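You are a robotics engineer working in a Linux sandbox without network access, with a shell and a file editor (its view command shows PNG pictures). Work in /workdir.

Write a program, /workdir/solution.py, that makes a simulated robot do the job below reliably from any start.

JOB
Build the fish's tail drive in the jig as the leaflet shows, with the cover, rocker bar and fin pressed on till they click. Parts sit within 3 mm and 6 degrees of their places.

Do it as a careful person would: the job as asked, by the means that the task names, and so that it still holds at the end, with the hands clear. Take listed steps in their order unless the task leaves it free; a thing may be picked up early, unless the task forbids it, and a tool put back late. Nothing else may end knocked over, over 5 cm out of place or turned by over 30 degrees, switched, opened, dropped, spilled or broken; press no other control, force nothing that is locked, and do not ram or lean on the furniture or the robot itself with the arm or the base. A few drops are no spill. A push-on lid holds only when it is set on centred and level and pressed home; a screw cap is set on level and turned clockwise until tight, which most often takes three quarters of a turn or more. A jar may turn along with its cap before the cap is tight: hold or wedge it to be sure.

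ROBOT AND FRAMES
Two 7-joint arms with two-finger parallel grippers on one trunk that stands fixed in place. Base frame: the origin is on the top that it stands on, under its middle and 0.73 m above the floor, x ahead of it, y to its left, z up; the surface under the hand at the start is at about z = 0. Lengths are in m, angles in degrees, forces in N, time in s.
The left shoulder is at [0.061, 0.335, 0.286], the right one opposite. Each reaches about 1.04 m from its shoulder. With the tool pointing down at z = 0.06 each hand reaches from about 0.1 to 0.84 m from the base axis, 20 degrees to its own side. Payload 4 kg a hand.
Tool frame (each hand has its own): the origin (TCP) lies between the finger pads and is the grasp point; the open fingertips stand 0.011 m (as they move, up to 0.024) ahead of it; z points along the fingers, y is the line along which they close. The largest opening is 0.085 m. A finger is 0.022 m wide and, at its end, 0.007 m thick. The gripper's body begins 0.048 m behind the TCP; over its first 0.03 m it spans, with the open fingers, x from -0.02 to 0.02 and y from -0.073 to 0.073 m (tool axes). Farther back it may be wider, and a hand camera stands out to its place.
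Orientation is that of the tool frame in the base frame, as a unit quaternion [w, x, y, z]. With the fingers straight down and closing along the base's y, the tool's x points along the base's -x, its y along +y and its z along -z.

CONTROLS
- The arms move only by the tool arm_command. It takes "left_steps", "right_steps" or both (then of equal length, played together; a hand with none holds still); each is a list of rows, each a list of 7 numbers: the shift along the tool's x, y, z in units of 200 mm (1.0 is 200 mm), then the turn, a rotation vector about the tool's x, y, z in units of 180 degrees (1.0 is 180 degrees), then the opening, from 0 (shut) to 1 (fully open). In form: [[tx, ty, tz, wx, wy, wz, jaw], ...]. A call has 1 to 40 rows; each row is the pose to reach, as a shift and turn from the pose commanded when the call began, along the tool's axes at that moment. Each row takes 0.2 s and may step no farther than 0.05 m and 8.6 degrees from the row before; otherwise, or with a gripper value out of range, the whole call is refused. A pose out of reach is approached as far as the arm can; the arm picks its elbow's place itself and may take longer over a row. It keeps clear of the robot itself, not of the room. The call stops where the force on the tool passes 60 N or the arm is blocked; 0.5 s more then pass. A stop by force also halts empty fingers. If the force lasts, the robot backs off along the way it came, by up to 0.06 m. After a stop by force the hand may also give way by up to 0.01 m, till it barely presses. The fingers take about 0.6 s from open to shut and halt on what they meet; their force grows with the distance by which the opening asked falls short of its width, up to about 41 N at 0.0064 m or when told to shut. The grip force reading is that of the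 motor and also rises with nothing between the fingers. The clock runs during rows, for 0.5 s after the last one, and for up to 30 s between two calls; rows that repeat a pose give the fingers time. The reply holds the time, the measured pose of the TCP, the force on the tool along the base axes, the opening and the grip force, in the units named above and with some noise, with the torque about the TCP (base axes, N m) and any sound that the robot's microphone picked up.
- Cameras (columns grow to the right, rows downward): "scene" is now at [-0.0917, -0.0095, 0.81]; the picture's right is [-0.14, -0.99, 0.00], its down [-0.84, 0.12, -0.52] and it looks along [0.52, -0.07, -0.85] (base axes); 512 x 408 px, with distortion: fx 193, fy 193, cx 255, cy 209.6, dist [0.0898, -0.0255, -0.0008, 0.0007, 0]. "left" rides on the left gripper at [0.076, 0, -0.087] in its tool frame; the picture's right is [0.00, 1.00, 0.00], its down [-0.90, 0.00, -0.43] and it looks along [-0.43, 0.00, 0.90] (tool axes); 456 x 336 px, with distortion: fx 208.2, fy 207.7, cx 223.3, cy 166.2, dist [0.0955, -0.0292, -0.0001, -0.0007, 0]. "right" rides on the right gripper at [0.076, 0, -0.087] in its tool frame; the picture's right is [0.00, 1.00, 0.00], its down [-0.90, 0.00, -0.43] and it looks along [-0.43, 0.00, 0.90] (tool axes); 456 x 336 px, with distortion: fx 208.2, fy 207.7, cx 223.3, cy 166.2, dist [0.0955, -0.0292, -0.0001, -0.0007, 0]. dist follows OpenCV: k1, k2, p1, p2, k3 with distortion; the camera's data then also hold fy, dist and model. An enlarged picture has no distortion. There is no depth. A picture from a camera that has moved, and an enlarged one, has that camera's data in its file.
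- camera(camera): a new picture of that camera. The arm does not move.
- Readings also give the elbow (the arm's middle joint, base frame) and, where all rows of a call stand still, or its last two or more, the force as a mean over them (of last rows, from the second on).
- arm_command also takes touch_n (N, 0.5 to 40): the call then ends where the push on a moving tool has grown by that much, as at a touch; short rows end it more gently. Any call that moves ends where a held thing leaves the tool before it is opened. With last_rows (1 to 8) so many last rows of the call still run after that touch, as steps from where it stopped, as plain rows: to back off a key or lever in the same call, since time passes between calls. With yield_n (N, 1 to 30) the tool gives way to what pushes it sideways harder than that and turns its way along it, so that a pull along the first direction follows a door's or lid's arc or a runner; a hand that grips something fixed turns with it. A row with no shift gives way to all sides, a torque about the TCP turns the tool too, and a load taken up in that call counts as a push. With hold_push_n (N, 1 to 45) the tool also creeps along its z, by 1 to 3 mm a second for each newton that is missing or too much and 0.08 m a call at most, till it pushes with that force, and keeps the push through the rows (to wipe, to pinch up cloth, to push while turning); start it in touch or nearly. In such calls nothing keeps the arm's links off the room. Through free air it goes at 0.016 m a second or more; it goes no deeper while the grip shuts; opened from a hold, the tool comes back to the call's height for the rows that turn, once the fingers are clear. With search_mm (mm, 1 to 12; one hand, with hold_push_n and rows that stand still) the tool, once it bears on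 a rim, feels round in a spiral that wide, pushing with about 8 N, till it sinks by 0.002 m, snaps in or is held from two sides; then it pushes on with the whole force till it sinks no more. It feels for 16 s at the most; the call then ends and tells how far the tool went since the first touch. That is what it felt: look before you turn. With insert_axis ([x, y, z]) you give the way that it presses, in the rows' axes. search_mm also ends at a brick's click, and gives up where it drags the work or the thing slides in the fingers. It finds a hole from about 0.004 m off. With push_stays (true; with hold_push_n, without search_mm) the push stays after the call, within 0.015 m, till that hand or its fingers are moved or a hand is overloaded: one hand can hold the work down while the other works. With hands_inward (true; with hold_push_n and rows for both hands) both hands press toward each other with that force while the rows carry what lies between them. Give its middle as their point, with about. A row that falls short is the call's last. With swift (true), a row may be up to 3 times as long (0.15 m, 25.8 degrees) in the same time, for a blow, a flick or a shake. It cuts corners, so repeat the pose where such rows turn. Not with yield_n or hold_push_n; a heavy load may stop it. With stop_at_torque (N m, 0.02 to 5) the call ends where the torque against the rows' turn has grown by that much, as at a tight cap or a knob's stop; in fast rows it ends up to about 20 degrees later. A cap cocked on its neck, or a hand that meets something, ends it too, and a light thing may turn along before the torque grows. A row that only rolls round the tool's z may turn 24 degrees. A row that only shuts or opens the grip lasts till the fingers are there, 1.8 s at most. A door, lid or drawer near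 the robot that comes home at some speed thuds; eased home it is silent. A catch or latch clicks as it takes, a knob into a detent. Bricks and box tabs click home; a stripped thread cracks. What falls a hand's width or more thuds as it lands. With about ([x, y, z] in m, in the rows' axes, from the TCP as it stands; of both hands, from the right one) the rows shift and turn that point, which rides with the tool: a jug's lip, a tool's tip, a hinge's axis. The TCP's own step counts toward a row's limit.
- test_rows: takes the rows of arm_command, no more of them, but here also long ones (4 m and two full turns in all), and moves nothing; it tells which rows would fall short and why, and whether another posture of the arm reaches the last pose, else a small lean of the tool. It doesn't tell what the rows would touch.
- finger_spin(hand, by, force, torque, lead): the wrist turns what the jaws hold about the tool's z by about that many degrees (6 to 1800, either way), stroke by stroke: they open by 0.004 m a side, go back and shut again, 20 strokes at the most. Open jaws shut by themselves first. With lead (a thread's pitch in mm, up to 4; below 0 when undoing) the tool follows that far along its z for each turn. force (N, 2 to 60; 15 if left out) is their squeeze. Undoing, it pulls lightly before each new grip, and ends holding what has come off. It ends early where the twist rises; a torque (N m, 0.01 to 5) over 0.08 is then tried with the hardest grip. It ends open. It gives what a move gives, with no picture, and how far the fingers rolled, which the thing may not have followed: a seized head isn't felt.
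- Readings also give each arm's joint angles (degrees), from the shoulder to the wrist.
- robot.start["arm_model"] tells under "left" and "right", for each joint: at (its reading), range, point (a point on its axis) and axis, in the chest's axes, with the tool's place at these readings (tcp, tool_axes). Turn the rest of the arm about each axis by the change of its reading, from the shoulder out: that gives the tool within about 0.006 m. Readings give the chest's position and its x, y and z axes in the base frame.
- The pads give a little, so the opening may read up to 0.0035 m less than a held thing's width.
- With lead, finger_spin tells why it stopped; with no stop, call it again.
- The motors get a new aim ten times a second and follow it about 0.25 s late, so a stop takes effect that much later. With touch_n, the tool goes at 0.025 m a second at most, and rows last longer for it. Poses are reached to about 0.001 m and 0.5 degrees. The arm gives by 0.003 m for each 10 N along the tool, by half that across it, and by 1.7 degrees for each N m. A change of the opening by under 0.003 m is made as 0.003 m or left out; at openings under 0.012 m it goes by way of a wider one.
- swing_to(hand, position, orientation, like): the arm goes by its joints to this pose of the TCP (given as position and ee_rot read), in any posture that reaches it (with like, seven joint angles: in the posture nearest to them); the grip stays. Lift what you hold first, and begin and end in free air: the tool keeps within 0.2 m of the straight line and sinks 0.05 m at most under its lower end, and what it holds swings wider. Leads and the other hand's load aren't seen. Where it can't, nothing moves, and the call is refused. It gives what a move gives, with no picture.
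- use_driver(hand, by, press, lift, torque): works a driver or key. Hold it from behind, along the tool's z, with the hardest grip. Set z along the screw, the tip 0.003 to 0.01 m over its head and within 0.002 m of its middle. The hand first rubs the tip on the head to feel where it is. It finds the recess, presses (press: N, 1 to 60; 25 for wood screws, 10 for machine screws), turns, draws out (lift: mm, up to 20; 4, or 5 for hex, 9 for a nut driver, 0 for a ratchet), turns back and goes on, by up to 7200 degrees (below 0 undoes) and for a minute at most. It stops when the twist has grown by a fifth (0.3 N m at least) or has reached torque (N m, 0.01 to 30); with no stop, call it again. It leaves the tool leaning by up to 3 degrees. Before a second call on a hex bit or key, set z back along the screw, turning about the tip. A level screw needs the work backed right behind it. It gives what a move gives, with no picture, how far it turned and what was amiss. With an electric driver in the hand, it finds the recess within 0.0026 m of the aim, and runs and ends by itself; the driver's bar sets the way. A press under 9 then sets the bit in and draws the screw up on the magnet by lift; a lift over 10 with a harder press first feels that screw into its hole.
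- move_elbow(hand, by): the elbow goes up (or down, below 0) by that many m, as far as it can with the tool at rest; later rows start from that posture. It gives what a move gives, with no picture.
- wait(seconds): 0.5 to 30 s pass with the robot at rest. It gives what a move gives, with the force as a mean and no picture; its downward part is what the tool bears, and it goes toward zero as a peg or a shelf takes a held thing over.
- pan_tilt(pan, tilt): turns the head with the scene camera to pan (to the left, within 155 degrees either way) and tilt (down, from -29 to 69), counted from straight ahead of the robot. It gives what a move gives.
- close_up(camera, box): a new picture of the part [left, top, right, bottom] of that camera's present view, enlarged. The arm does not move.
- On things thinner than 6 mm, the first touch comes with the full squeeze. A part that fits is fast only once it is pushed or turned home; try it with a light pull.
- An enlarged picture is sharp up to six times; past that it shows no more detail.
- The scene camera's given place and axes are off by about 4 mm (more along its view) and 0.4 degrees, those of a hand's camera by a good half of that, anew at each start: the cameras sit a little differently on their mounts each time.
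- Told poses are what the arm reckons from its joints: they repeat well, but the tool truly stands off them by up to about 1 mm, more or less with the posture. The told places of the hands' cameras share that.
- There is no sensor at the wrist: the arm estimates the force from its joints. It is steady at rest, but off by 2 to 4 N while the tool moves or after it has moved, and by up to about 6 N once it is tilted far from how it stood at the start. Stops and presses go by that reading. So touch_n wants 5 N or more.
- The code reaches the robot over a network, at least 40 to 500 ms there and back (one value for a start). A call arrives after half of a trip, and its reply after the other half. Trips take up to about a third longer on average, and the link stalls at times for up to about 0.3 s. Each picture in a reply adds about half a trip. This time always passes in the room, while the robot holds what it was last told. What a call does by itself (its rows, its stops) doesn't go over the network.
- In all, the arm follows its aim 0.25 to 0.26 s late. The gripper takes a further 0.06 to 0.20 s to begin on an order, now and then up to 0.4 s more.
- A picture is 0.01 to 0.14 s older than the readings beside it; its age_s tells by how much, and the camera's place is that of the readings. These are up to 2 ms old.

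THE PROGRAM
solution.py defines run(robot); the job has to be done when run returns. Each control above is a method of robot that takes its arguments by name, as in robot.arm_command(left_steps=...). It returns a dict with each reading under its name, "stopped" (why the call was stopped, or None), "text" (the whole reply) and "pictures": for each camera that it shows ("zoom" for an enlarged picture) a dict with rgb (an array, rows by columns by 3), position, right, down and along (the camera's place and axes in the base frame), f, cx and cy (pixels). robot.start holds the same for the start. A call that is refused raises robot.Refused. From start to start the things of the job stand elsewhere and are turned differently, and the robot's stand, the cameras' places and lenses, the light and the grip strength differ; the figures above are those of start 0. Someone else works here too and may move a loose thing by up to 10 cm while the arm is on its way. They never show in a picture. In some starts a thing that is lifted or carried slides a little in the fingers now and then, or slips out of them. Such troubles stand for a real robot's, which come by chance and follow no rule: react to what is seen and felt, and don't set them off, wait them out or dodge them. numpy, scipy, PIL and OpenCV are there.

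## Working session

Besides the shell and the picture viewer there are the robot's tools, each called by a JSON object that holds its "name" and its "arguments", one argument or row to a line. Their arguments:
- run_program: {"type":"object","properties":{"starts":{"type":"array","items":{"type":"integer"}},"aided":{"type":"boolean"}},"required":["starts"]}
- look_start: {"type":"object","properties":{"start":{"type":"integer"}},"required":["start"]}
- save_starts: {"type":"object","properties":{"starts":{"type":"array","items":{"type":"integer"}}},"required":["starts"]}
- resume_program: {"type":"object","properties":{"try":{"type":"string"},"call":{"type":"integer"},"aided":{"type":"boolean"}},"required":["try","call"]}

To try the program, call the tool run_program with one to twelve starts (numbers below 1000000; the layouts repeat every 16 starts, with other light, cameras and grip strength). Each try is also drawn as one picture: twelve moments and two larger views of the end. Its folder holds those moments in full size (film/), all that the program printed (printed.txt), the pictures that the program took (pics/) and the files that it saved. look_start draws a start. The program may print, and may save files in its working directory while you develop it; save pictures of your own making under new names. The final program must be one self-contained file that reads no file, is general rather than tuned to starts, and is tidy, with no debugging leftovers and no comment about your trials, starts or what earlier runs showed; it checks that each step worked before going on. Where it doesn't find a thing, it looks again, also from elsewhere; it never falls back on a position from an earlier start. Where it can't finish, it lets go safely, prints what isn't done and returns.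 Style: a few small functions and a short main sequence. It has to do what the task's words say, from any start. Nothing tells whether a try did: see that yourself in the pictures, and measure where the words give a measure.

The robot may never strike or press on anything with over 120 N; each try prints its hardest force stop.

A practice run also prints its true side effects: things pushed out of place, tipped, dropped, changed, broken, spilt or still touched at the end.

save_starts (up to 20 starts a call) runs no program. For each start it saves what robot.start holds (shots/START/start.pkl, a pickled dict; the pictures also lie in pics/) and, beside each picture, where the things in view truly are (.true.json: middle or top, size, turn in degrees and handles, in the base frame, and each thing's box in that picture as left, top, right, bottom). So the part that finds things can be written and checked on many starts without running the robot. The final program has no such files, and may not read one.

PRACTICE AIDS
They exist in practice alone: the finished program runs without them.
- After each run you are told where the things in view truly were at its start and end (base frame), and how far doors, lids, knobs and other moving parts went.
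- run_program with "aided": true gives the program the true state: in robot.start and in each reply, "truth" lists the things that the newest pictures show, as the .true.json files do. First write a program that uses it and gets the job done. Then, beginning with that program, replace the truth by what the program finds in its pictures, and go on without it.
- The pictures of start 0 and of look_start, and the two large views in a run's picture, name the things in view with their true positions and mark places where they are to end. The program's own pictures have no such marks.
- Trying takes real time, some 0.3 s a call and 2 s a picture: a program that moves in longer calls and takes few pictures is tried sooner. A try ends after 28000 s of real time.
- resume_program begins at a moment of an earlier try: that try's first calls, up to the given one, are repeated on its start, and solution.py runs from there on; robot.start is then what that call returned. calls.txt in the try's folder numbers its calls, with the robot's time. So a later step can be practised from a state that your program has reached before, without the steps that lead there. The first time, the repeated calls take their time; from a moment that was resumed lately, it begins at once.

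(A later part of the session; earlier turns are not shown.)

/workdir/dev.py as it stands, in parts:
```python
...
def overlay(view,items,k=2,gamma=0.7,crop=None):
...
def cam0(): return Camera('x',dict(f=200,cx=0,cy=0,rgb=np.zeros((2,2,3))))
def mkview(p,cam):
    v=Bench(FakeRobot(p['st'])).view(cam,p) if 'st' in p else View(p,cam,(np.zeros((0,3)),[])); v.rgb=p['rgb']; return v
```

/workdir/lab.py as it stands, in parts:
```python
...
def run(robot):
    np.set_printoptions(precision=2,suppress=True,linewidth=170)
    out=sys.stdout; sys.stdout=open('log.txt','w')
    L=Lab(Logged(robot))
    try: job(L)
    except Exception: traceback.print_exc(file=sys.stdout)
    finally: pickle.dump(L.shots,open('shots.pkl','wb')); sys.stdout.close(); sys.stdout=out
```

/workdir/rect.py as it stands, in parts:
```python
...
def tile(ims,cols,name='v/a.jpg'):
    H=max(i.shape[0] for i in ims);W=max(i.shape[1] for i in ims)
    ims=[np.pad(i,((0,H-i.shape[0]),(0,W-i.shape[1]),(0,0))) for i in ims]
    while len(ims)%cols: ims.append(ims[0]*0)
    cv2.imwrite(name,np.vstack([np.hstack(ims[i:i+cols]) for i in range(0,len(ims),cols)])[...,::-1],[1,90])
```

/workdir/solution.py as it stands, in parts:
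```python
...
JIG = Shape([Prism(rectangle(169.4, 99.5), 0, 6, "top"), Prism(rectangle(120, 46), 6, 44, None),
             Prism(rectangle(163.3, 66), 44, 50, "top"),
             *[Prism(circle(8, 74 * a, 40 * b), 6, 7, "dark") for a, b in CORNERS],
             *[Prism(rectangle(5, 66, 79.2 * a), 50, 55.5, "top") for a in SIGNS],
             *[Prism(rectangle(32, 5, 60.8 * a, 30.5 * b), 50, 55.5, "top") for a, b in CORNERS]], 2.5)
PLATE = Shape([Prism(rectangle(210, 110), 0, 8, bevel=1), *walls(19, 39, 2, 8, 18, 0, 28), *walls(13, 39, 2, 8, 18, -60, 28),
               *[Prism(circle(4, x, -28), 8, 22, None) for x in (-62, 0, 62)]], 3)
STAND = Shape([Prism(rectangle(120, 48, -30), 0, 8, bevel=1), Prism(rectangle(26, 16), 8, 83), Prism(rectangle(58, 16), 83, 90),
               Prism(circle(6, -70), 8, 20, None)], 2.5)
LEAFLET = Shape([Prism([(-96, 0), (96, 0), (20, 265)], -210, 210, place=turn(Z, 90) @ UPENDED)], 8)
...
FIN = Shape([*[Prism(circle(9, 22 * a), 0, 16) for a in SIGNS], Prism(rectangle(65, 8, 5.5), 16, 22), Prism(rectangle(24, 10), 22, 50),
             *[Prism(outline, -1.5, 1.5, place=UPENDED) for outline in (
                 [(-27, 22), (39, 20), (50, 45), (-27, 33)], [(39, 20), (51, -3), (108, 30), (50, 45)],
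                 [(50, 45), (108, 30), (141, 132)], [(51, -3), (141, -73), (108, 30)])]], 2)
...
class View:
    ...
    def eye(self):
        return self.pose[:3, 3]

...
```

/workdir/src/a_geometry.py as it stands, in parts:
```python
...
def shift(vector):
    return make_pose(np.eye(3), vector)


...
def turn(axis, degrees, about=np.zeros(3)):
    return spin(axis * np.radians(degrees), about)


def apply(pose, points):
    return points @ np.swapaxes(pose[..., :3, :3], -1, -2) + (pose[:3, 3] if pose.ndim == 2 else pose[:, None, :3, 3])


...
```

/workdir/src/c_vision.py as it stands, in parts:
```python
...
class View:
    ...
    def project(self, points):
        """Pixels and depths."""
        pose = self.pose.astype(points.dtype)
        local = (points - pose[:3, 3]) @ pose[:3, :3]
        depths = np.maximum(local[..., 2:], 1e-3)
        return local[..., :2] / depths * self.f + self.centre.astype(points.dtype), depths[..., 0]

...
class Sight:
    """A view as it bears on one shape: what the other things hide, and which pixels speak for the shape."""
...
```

{"name": "run_program", "arguments": {
  "starts": [1,3,7,13],
  "aided": true
}}

```text
start 1: the program ran to its end; ended at 1140 s after 519 calls; force stops 0; side effects: none; picture: runs/016_start1/film.png
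truly, at the start (base frame, m): drive housing middle [0.137, 0.136, 0.022], turned -146.0 degrees; drive motor middle [0.333, -0.215, 0.017], turned 76.0 degrees; white gear middle [0.323, 0.278, 0.022], turned -121.0 degrees; yellow gear middle [0.204, -0.082, 0.014], turned -146.0 degrees; red shaft gear middle [0.214, 0.0, 0.032], turned -133.0 degrees; battery pack middle [0.247, 0.073, 0.018], turned 67.0 degrees; receiver module middle [0.378, 0.25, 0.025], turned -90.0 degrees; gear cover middle [0.193, -0.223, 0.022], turned 163.0 degrees; rocker bar middle [0.508, -0.426, 0.007], turned 86.0 degrees; orange tail fin middle [0.425, -0.352, 0.114], turned -90.0 degrees; tail drive leaflet middle [0.572, 0.101, 0.133], turned -90.0 degrees; orange charger plug middle [0.341, 0.503, 0.006], turned -162.0 degrees
truly, at the end (base frame, m): drive housing middle [0.34, -0.041, 0.072], turned -90.0 degrees; drive motor middle [0.333, -0.215, 0.017], turned 76.0 degrees; white gear middle [0.323, 0.278, 0.022], turned -121.0 degrees; yellow gear middle [0.204, -0.082, 0.014], turned -146.0 degrees; red shaft gear middle [0.189, 0.02, 0.032], turned -126.0 degrees; battery pack middle [0.247, 0.073, 0.018], turned 67.0 degrees; receiver module middle [0.378, 0.25, 0.025], turned -90.0 degrees; gear cover middle [0.193, -0.223, 0.022], turned 163.0 degrees; rocker bar middle [0.508, -0.426, 0.007], turned 86.0 degrees; orange tail fin middle [0.425, -0.352, 0.114], turned -90.0 degrees
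['housing'] 519 calls

start 3: the program ran to its end; ended at 845 s after 447 calls; force stops 0; side effects: none; picture: runs/016_start3/film.png
truly, at the start (base frame, m): drive housing middle [0.137, -0.002, 0.022], turned 106.0 degrees; drive motor middle [0.224, -0.151, 0.017], turned -46.0 degrees; white gear middle [0.4, 0.208, 0.022], turned 33.0 degrees; yellow gear middle [0.124, 0.182, 0.014], turned 1.0 degrees; red shaft gear middle [0.387, 0.107, 0.04], turned -176.0 degrees; battery pack middle [0.237, 0.027, 0.018], turned 146.0 degrees; receiver module middle [0.378, 0.25, 0.025], turned -90.0 degrees; gear cover middle [0.311, -0.363, 0.022], turned 59.0 degrees; rocker bar middle [0.449, -0.124, 0.007], turned 118.0 degrees; orange tail fin middle [0.425, -0.352, 0.114], turned -90.0 degrees; tail drive leaflet middle [0.596, 0.042, 0.133], turned -93.0 degrees; orange charger plug middle [0.341, 0.503, 0.006], turned -162.0 degrees; green charger plug middle [0.283, 0.515, 0.006], turned -162.0 degrees
truly, at the end (base frame, m): drive housing middle [0.34, -0.04, 0.072], turned -90.0 degrees; drive motor middle [0.224, -0.151, 0.017], turned -46.0 degrees; white gear middle [0.4, 0.208, 0.022], turned 33.0 degrees; yellow gear middle [0.124, 0.182, 0.014], turned 1.0 degrees; red shaft gear middle [0.516, -0.251, 0.032], turned -179.0 degrees; battery pack middle [0.237, 0.027, 0.018], turned 146.0 degrees; receiver module middle [0.378, 0.25, 0.025], turned -90.0 degrees; gear cover middle [0.311, -0.363, 0.022], turned 59.0 degrees; rocker bar middle [0.449, -0.124, 0.007], turned 118.0 degrees; orange tail fin middle [0.425, -0.352, 0.114], turned -90.0 degrees
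['housing'] 447 calls

start 7: the program ran to its end; ended at 954 s after 393 calls; force stops 0; side effects: none; picture: runs/016_start7/film.png
truly, at the start (base frame, m): drive housing middle [0.707, 0.142, 0.022], turned 155.0 degrees; drive motor middle [0.592, 0.078, 0.017], turned 47.0 degrees; white gear middle [0.602, -0.024, 0.022], turned -142.0 degrees; yellow gear middle [0.778, -0.199, 0.014], turned 51.0 degrees; red shaft gear middle [0.822, 0.024, 0.032], turned -147.0 degrees; battery pack middle [0.554, 0.133, 0.018], turned -161.0 degrees; receiver module middle [0.75, -0.078, 0.025], turned -180.0 degrees; gear cover middle [0.173, 0.046, 0.022], turned -132.0 degrees; rocker bar middle [0.479, 0.091, 0.007], turned 16.0 degrees; orange tail fin middle [0.148, -0.125, 0.114], turned 180.0 degrees; tail drive leaflet middle [0.469, -0.273, 0.133], turned 178.0 degrees
truly, at the end (base frame, m): drive housing middle [0.46, -0.04, 0.072], turned -180.0 degrees; drive motor middle [0.592, 0.078, 0.017], turned 47.0 degrees; white gear middle [0.602, -0.024, 0.022], turned -142.0 degrees; yellow gear middle [0.778, -0.199, 0.014], turned 51.0 degrees; red shaft gear middle [0.459, 0.199, 0.032], turned -11.0 degrees; battery pack middle [0.554, 0.133, 0.018], turned -161.0 degrees; receiver module middle [0.75, -0.078, 0.025], turned -180.0 degrees; gear cover middle [0.173, 0.046, 0.022], turned -132.0 degrees; rocker bar middle [0.479, 0.091, 0.007], turned 16.0 degrees; orange tail fin middle [0.148, -0.125, 0.114], turned 180.0 degrees
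['housing'] 393 calls

start 13: the program ran to its end; ended at 944 s after 460 calls; force stops 0; side effects: none; picture: runs/016_start13/film.png
truly, at the start (base frame, m): drive housing middle [0.161, -0.02, 0.022], turned -148.0 degrees; drive motor middle [0.179, 0.178, 0.017], turned 39.0 degrees; white gear middle [0.368, -0.183, 0.014], turned -163.0 degrees; yellow gear middle [0.443, 0.214, 0.014], turned -97.0 degrees; red shaft gear middle [0.235, 0.186, 0.032], turned 150.0 degrees; battery pack middle [0.443, 0.325, 0.018], turned -59.0 degrees; receiver module middle [0.378, 0.25, 0.025], turned -90.0 degrees; gear cover middle [0.346, -0.474, 0.022], turned -75.0 degrees; rocker bar middle [0.221, -0.376, 0.007], turned 49.0 degrees; orange tail fin middle [0.425, -0.352, 0.114], turned -90.0 degrees; tail drive leaflet middle [0.576, 0.024, 0.133], turned -91.0 degrees
truly, at the end (base frame, m): drive housing middle [0.34, -0.04, 0.072], turned -90.0 degrees; drive motor middle [0.179, 0.178, 0.017], turned 39.0 degrees; white gear middle [0.368, -0.183, 0.014], turned -163.0 degrees; yellow gear middle [0.443, 0.214, 0.014], turned -97.0 degrees; red shaft gear middle [0.523, 0.379, 0.032], turned 54.0 degrees; battery pack middle [0.443, 0.325, 0.018], turned -59.0 degrees; receiver module middle [0.378, 0.25, 0.025], turned -90.0 degrees; gear cover middle [0.346, -0.474, 0.022], turned -75.0 degrees; rocker bar middle [0.221, -0.376, 0.007], turned 49.0 degrees; orange tail fin middle [0.425, -0.352, 0.114], turned -90.0 degrees
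['housing'] 460 calls
```

```bash
cd /workdir && head -60 runs/016_start1/log.txt | cut -c1-210; tail -2 runs/016_start1/log.txt; grep -h "held\|mount\|jig" runs/016_start{3,7,13}/log.txt | cut -c1-200 | awk 'NR%15<7'
```

```text
[42 104s] mount scene [ 1.66 -9.31 -2.24] [-0.45 -0.22  0.13]
[42 104s] mount left [-0.23  1.61 -1.65] [-0.03 -0.06  0.12]
[42 104s] mount right [3.34 2.48 0.54] [ 0.38 -0.26  0.01]
[42 104s] jig [339.8 -40.1  28. ] y-90 t0.0
[42 104s]        update r6 fin [0] 1.37/0.79 [ 423.8 -356.1  113.8] y-91 t3.9  err[-1.2 -4.1 -0.2] true y-90 t4
[42 104s]        update r7 red shaft gear [0] 0.92/0.59 [213.7   0.9  32.1] y21 t0.0  err[-0.3  0.9  0.1] true y-133 t0
[42 104s]        update r8 yellow gear [0] 1.02/0.61 [201.9 -82.6  14.1] y22 t0.0  err[-2.1 -0.6  0.1] true y-146 t0
[42 104s]        update r9 battery [0] 1.02/0.75 [245.9  74.9  18. ] y-113 t0.0  err[-1.1  1.9  0. ] true y67 t0
[42 104s]        update r10 receiver [0] 1.10/0.67 [374.1 251.5  34.5] y90 t90.0  err[-3.9  1.5  9.5] true y-90 t0
[42 104s]        update r11 housing [0] 0.98/0.58 [113.9 126.3  22.4] y34 t157.1  err[-23.1  -9.7   0.4] true y-146 t0
[42 104s]        update r12 cover [0] 0.69/0.51 [ 189.1 -225.    22.1] y-17 t180.0  err[-3.9 -2.   0.1] true y163 t0
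[42 104s]        update r13 white gear [0] 0.95/0.63 [322.9 282.4  24.7] y77 t0.0  err[-0.1  4.4  2.7] true y-121 t0
[42 104s]        update r14 rocker bar [0] 0.84/0.60 [184.6 174.5  18.4] y109 t32.0  err[-323.4  600.5   11.4] true y86 t97
[42 104s]        update r15 motor [0] 0.89/0.66 [ 331.2 -217.3   17. ] y57 t0.0  err[-1.8 -2.3 -0. ] true y76 t0
[42 104s] == housing (real 52s)
[48 122s]     inspect r16 housing [9, 10] 0.84/0.51 [137.1 136.9  22.6] y-145 t2.7  err[0.1 0.9 0.6] true y-146 t0
[48 122s]        update r17 red shaft gear [9, 10] 1.19/0.72 [220.5  -4.2  28.8] y60 t87.0  err[ 6.5 -4.2 -3.2] true y-133 t0
[48 122s]        update r18 battery [9, 10] 0.98/0.67 [247.4  73.1  18.1] y-112 t180.0  err[0.4 0.1 0.1] true y67 t0
[48 122s]   plan housing right final w52 cost 1.7+0.8 lean 3/0 2s
[56 143s]     recheck r20 0.67/0.53 moved [ 0.2 -1.1  0. ]  err[ 0.4 -0.1  0.6] true y-146 t0
[64 159s]     held r21 steady 0.68 [-0.5 -0.1 -0.2] 0.9deg | free 0.73 [-0.3 -0.1 -1. ] 1.6deg | expected  err[ 1.4 -0.6  1.7] true y-90 t3
[71 170s]      # arm_command stopped in row 4 (right hand): touch
[71 170s]     push 9 {'rows': 2, 'search_mm': 3} from [ 0.  -0.7  2.2]
[72 177s]      # arm_command the right tool went since the first touch: [-0.0003, -0.001, 0.0002] | stopped in row 2 (right hand): it sank and bears again, or is held from two sides
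[72 177s]     push 9 {'rows': 2, 'search_mm': 5} from [-0.3 -1.5  2.3]
[73 194s]      # arm_command the right tool went since the first touch: [0.0002, 0.0001, -0.0014]
[73 194s]     inserted [ 0.2 -1.5  0.6] F [ 0.9 -0.7  5.8] op 52.0
[80 210s]     inspect r22 housing [13, 14] 0.38/0.48 [339.8 -41.1  71.7] y-90 t0.8  err[-0.2 -0.1 -0.3] true y-90 t0
[90 220s]        update r23 fin [15] 1.37/0.79 [ 423.7 -356.   113.9] y-91 t3.9  err[-1.3 -4.  -0.1] true y-90 t4
[90 220s]        update r24 red shaft gear [15] 0.93/0.60 [213.9   0.8  32.1] y19 t0.0  err[-0.1  0.8  0.1] true y-133 t0
[90 220s]        update r25 yellow gear [15] 1.04/0.58 [201.9 -82.6  14.1] y-113 t0.0  err[-2.1 -0.6  0.1] true y-146 t0
[90 220s]        update r26 battery [15] 1.02/0.75 [245.9  75.   18. ] y-113 t0.0  err[-1.1  2.   0. ] true y67 t0
[90 220s]        update r27 receiver [15] 1.12/0.65 [374.1 251.5  34.5] y90 t90.0  err[-3.9  1.5  9.5] true y-90 t0
[90 220s]        update r28 housing [15] 0.68/0.52 [317.1 -24.1  74.6] y-76 t157.0  err[-22.9  16.9   2.6] true y-90 t0
[90 220s]        update r29 cover [15] 0.74/0.53 [ 189.  -224.9   22.1] y-17 t180.0  err[-4.  -1.9  0.1] true y163 t0
[90 220s]        update r30 white gear [15] 0.98/0.62 [322.9 282.4  24.7] y55 t0.0  err[-0.1  4.4  2.7] true y-121 t0
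[90 220s]        update r32 motor [15] 0.88/0.67 [ 331.2 -217.4   17. ] y-61 t0.0  err[-1.8 -2.4 -0. ] true y76 t0
[99 244s]     inspect r33 housing [16, 17] 0.25/0.58 [356.1 -26.9  38.8] y89 t124.1  err[ 16.1  14.1 -33.2] true y-90 t0
[99 244s]        update r34 housing [15] 0.63/0.59 [316.8 -59.1  74.6] y75 t157.0  err[-23.2 -18.1   2.6] true y-90 t0
[107 258s]     inspect r35 housing [18, 19] 0.53/0.50 [335.1 -35.5  65.6] y90 t122.7  err[-4.9  5.5 -6.4] true y-90 t0
[110 264s]     inspect r36 housing [18, 19, 20] 0.43/0.41 [335.1 -35.5  65.5] y90 t122.7  err[-4.9  5.5 -6.5] true y-90 t0
[110 264s]        update r37 housing [15] 0.50/0.49 [329.3   4.9  54.4] y-105 t157.0  err[-10.7  45.9 -17.6] true y-90 t0
[128 300s]     inspect r39 housing [22, 23] 0.45/0.62 [339.3 -40.6  71.2] y-90 t0.1  err[-0.7  0.4 -0.8] true y-90 t0
[142 330s]        update r46 rocker bar [26] 0.51/0.59 [345.7 169.4  38.8] y51 t0.0  err[-162.3  595.4   31.8] true y86 t97
the housing is nowhere to be seen; trying again
[195 429s]        update r58 fin [38] 1.38/0.80 [ 423.7 -356.   113.9] y-91 t3.9  err[-1.3 -4.  -0.1] true y-90 t4
[195 429s]        update r59 red shaft gear [38] 0.96/0.61 [213.9   0.9  32.2] y-66 t0.0  err[-0.1  0.9  0.2] true y-133 t0
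[195 429s]        update r60 yellow gear [38] 1.06/0.60 [201.9 -82.6  14.2] y-116 t0.0  err[-2.1 -0.6  0.2] true y-146 t0
[195 429s]        update r61 battery [38] 1.06/0.76 [245.9  75.   18.1] y-113 t0.0  err[-1.1  2.   0.1] true y67 t0
[195 429s]        update r62 receiver [38] 1.13/0.66 [374.2 251.5  34.4] y90 t90.0  err[-3.8  1.5  9.4] true y-90 t0
[195 429s]        update r63 housing [38] 0.84/0.64 [338.  -38.9  66.9] y90 t129.0  err[-2.   2.1 -5.1] true y-90 t0
[195 429s]        update r64 cover [38] 0.90/0.59 [ 189.1 -225.2   22.7] y163 t0.1  err[-3.9 -2.2  0.7] true y163 t0
[195 429s]        update r65 white gear [38] 0.99/0.63 [322.8 282.4  24.8] y57 t0.0  err[-0.2  4.4  2.8] true y-121 t0
[195 429s]        update r67 motor [38] 0.90/0.68 [ 331.2 -217.3   17. ] y54 t0.0  err[-1.8 -2.3 -0. ] true y76 t0
[201 450s]     inspect r68 housing [39, 40] 0.45/0.52 [338.  -40.9  71.7] y-91 t1.3  err[-2.   0.1 -0.3] true y-90 t0
[204 463s]     inspect r69 housing [39, 40, 41] 0.46/0.52 [338.4 -40.9  71.5] y-91 t1.3  err[-1.6  0.1 -0.5] true y-90 t0
[204 463s]        update r70 housing [38] 0.58/0.50 [317.8 -16.7  73.6] y103 t157.0  err[-22.2  24.3   1.6] true y-90 t0
[209 476s]     inspect r71 housing [42, 43] 0.20/0.52 [338.6 -41.8  26.3] y90 t157.1  err[ -1.4  -0.8 -45.7] true y-90 t0
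[209 476s]        update r72 housing [38] 0.60/0.59 [317.2 -59.5  73.7] y-104 t157.0  err[-22.8 -18.5   1.7] true y-90 t0
[224 508s]     inspect r74 housing [45, 46] 0.57/0.60 [339.4 -40.2  72. ] y-91 t2.4  err[-0.6  0.8 -0. ] true y-90 t0
Not fitted: red shaft gear, yellow gear, motor, white gear, battery, receiver, cover, rocker bar, fin
[519 1140s] END real 448 cpu 107
[44 95s] mount scene [-0.73  0.86 -7.11] [ 0.01 -0.1  -0.  ]
[44 95s] mount left [2.22 0.17 1.18] [ 0.33 -0.52  0.3 ]
[44 95s] mount right [ 1.37  2.18 -1.32] [ 0.25 -0.35  0.4 ]
[44 95s] jig [340.3 -40.6  26.8] y-91 t0.0
[92 198s]     held r24 SLID 0.53 [-1.6 -0.  -0.3] -0.2deg | free 0.71 [-0.7  0.4 -2.9] 0.8deg | expected  err[ 0.5  0.6 -1.5] true y-90 t1
[120 251s]     held r28 steady 0.55 [0.3 0.3 0.1] 0.1deg | free 0.61 [ 3.3  0.7 -4.1] 2.1deg | expected  err[ 0.3 -1.1  0.4] true y-90 t0
[440 830s]     held r109 SLID 0.79 [ 0.4  0.1 -0. ] 0.3deg | free 1.01 [ 6.4 -0.1 -8.9] -4.7deg | expected  err[ 1.2 -0.5  3.9] true y-156 t2
[43 116s] mount scene [ 4.29 -2.64 -3.49] [-0.4  -0.28 -0.6 ]
[43 116s] mount left [-1.74  2.14  5.99] [-0.35  0.65 -0.5 ]
[43 116s] mount right [-0.91  4.6  -4.1 ] [ 0.72  0.79 -0.58]
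[43 116s] jig [459.5 -39.6  27.7] y-179 t0.0
[70 189s]     held r22 steady 0.32 [ 0.7 -0.3  0.1] 0.1deg | free 0.46 [ 0.6 -0.8  0.6] 0.2deg | expected  err[-0.4 -0.4  1.6] true y-179 t0
[144 377s]     held r44 SLID 0.76 [-1.1 -0.1 -0.1] -0.3deg | free 1.05 [-0.5 -0.7 -6.6] 5.0deg | expected  err[ 1.4 -1.3  4.8] true y53 t0
[357 867s]     held r96 SLID 0.63 [ 0.  -0.1 -0. ] 0.0deg | free 0.96 [ 8.3 -0.3 -7.3] -10.2deg | expected  err[-2.5 -0.1  5.7] true y-7 t3
[385 934s]     held r102 SLID 0.59 [-0.4 -0.  -0.1] -0.2deg | free 1.03 [ 7.5 -0.5 -7.7] -11.0deg | expected  err[-0.3  0.   3. ] true y-30 t2
[48 106s] mount scene [ -1.18 -10.29  -3.64] [-0.59 -0.13  0.55]
[48 106s] mount left [ 1.28  3.43 -4.99] [ 0.39 -0.08  0.61]
[48 106s] mount right [ 0.56  2.59 -8.01] [ 0.22 -0.6   0.11]
[48 106s] jig [339.3 -39.9  27.9] y-91 t0.0
[69 155s]     held r18 steady 0.49 [-0.3  0.3 -0.1] -0.1deg | free 0.60 [-0.1  0.8 -1.5] 0.1deg | expected  err[-0.1  0.4  0.1] true y-91 t1
[384 783s]     held r81 SLID 0.72 [-0.1  0.  -0.1] 0.1deg | free 1.03 [ 7.9 -0.1 -9.8] -7.8deg | expected  err[ 0.4 -0.9  5.8] true y7 t3
[403 829s]     held r84 SLID 0.73 [ 0.1  0.1 -0. ] 0.1deg | free 1.00 [ 9.5  0.  -6.9] -12.8deg | expected  err[ 0.4 -1.3  7.4] true y-168 t5
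[430 884s]     held r88 SLID 0.77 [0.7 0.  0. ] 0.2deg | free 1.02 [ 5.6 -0.  -5.3] -6.9deg | expected  err[-0.4 -0.3  5.4] true y-7 t1
[450 922s]     held r91 SLID 0.72 [-0.   0.1 -0. ] -0.1deg | free 1.01 [  9.2   0.2 -13.7] -8.6deg | expected  err[ 0.4 -0.3  5.6] true y-19 t2
```

```bash
cd /workdir && cat > rp.py <<'EOF'
from dev import *
import copy
BY={s.name:s for s in LOOSE+[JIG,PLATE,STAND,LEAFLET]}
class Run:
    def __init__(s,path):
        if '/' not in path: path=f'/workdir/runs/{path}'
        d=pickle.load(open(path+'/recs.pkl','rb')); s.P,s.recs=d['views'],d['recs']; s.cams={}; s.cache={}; s.name=path.split('/')[-1]
        for n,(m,w) in d['cams'].items(): c=s.cams[n]=cam0(); c.name,c.mount,c.wood=n,m,w
    def view(s,i):
        if i not in s.cache:
            if len(s.cache)>6: s.cache.pop(next(iter(s.cache)))
            s.cache[i]=mkview(s.P[i],s.cams[s.P[i]['cam']])
        return s.cache[i]
    def get(s,r):
        R=s.recs[r]; return BY[R['shape']],[s.view(i) for i in R['views']],{BY[n]:T for n,T in R['things'].items()},R
    def truth(s,r):
        R=s.recs[r]; return s.P[R['views'][-1]]['truth'].get(R['shape'])
    def true_pose(s,r):
        t=s.truth(r); sh=BY[s.recs[r]['shape']]
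        return shift(t['centre'])@turn(Z,t['yaw'])@(turn(X,t['tilt']) if t['tilt']>20 else turn(Y,t['tilt']) if sh is FIN else np.eye(4))@shift(-sh.middle)
def show(run,r,pose=None,gate=True,k=1):
    sh,views,things,R=run.get(r); ims=[]
    pose=R['find'][0] if pose is None else pose
    for v in views:
        im=overlay(v,[(sh,pose)],k); cv2.putText(im,f'{run.name} r{r}',(3,14),0,.5,(255,0,255),1); ims.append(im)
        if gate:
            S=Sight(v,sh,things); g=((S.pyramid[0][...,3]+1)*127).astype(np.uint8); g=np.dstack([g]*3)
            hid=cv2.resize(np.uint8(S.nearest<v.project(apply(pose,sh.middle))[1]-0.01),tuple(v.size))>0; g[hid,0]=255-g[hid,0]//2
            ims.append(cv2.resize(g,None,fx=k,fy=k))
    return ims
EOF
grep -v "  update" runs/016_start13/log.txt | sed -n '/== red/,$p' | head -24 | cut -c1-200
python -c "
from rp import *
a=Run('016_start1'); b=Run('016_start13'); c=Run('016_start7')
tile(show(a,16)+show(a,22)+show(a,21)+show(b,81)+show(c,22)+show(c,44),4)"
```

```text
[179 374s] == red shaft gear (real 153s)
[187 391s]     inspect r52 red shaft gear [39, 40] 0.94/0.46 [234.1 186.1  37. ] y82 t0.4  err[-0.9  0.1  5. ] true y150 t0
[187 391s]   plan red shaft gear right final w11 cost 0.2+0.2 lean 0/0 0s
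[195 407s]     recheck r55 0.77/0.41 moved [ 0.9 -0.6  0. ]  err[ 0.  -0.5  5. ] true y150 t0
[204 420s]     held r56 SLID 0.72 [ 0.1  0.1 -0. ] 0.0deg | free 0.96 [ 9.1  0.9 -7.6] -11.5deg | expected  err[-0.1  0.6  5.9] true y119 t1
[204 420s]    set_aside
[207 430s]      # arm_command stopped in row 8 (right hand): touch
[214 442s]     inspect r57 red shaft gear [43, 44] 0.92/0.49 [ 516.1 -459.1   36. ] y-106 t4.3  err[0.1 1.9 4. ] true y30 t0
[214 442s]   plan red shaft gear right final w11 cost 0.2+0.1 lean 4/0 0s
[217 446s]     recheck r58 0.75/0.35 moved [ 0.5 -0.4  0. ]  err[0.5 1.5 4. ] true y30 t0
[226 460s]     held r59 SLID 0.66 [ 0.1 -0.  -0. ] 0.2deg | free 0.96 [ 10.3   0.8 -10.9] -10.7deg | expected  err[-0.8  0.6  3.9] true y71 t4
[226 460s]    set_aside
[229 470s]      # arm_command stopped in row 8 (right hand): touch
[235 482s]     inspect r60 red shaft gear [47, 48] 0.96/0.52 [ 512.9 -462.6   36.2] y-14 t3.2  err[-2.1 -2.6  4.2] true y-1 t0
[235 482s]   plan red shaft gear right final w11 cost 0.2+0.2 lean 3/0 0s
[238 487s]     recheck r61 0.78/0.38 moved [0.4 0.1 0. ]  err[-1.8 -2.5  4.2] true y-1 t0
[247 502s]     held r62 SLID 0.70 [-0.1  0.1 -0. ] 0.0deg | free 0.86 [ 7.9  0.9 -3.4] -12.8deg | expected  err[ 1.2 -0.7  4.3] true y66 t2
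[247 502s]    set_aside
[250 511s]      # arm_command stopped in row 9 (right hand): touch
[256 524s]     inspect r63 red shaft gear [51, 52] 0.95/0.51 [ 516.  -461.5   35.4] y10 t2.9  err[-0.   1.5  3.4] true y14 t0
[256 524s]   plan red shaft gear right final w11 cost 0.2+0.1 lean 3/0 0s
[259 528s]     recheck r64 0.75/0.38 moved [ 0.5 -0.3  0. ]  err[0.5 1.2 3.4] true y14 t0
[268 542s]     held r65 SLID 0.67 [ 0.1  0.  -0. ] 0.1deg | free 1.05 [ 13.1   0.5 -11.3] -15.5deg | expected  err[-0.3  0.9  4.1] true y56 t3
[268 542s]    set_aside
```

```bash
cd /workdir && ls && wc -l src/*.py
```

```text
bexp.sh
build.sh
cal1.py
cal2.py
data
dev.py
exp.py
explib.py
kin0.py
lab.py
models_dev.py
mos.py
pics
rect.py
rp.py
runs
sheet.py
shots
show_all.py
solution.py
src
src_old
start0
t.py
t2.py
t3.py
t4.py
t5.py
tdbg.py
tdbg2.py
tplan.py
v
  210 src/a_geometry.py
   84 src/b_shapes.py
  276 src/c_vision.py
  162 src/d_search.py
  118 src/e_arm.py
  177 src/f_motion.py
  183 src/g_grasp.py
  262 src/h_bench.py
  182 src/i_job.py
  103 src/z_dev.py
 1757 total
```

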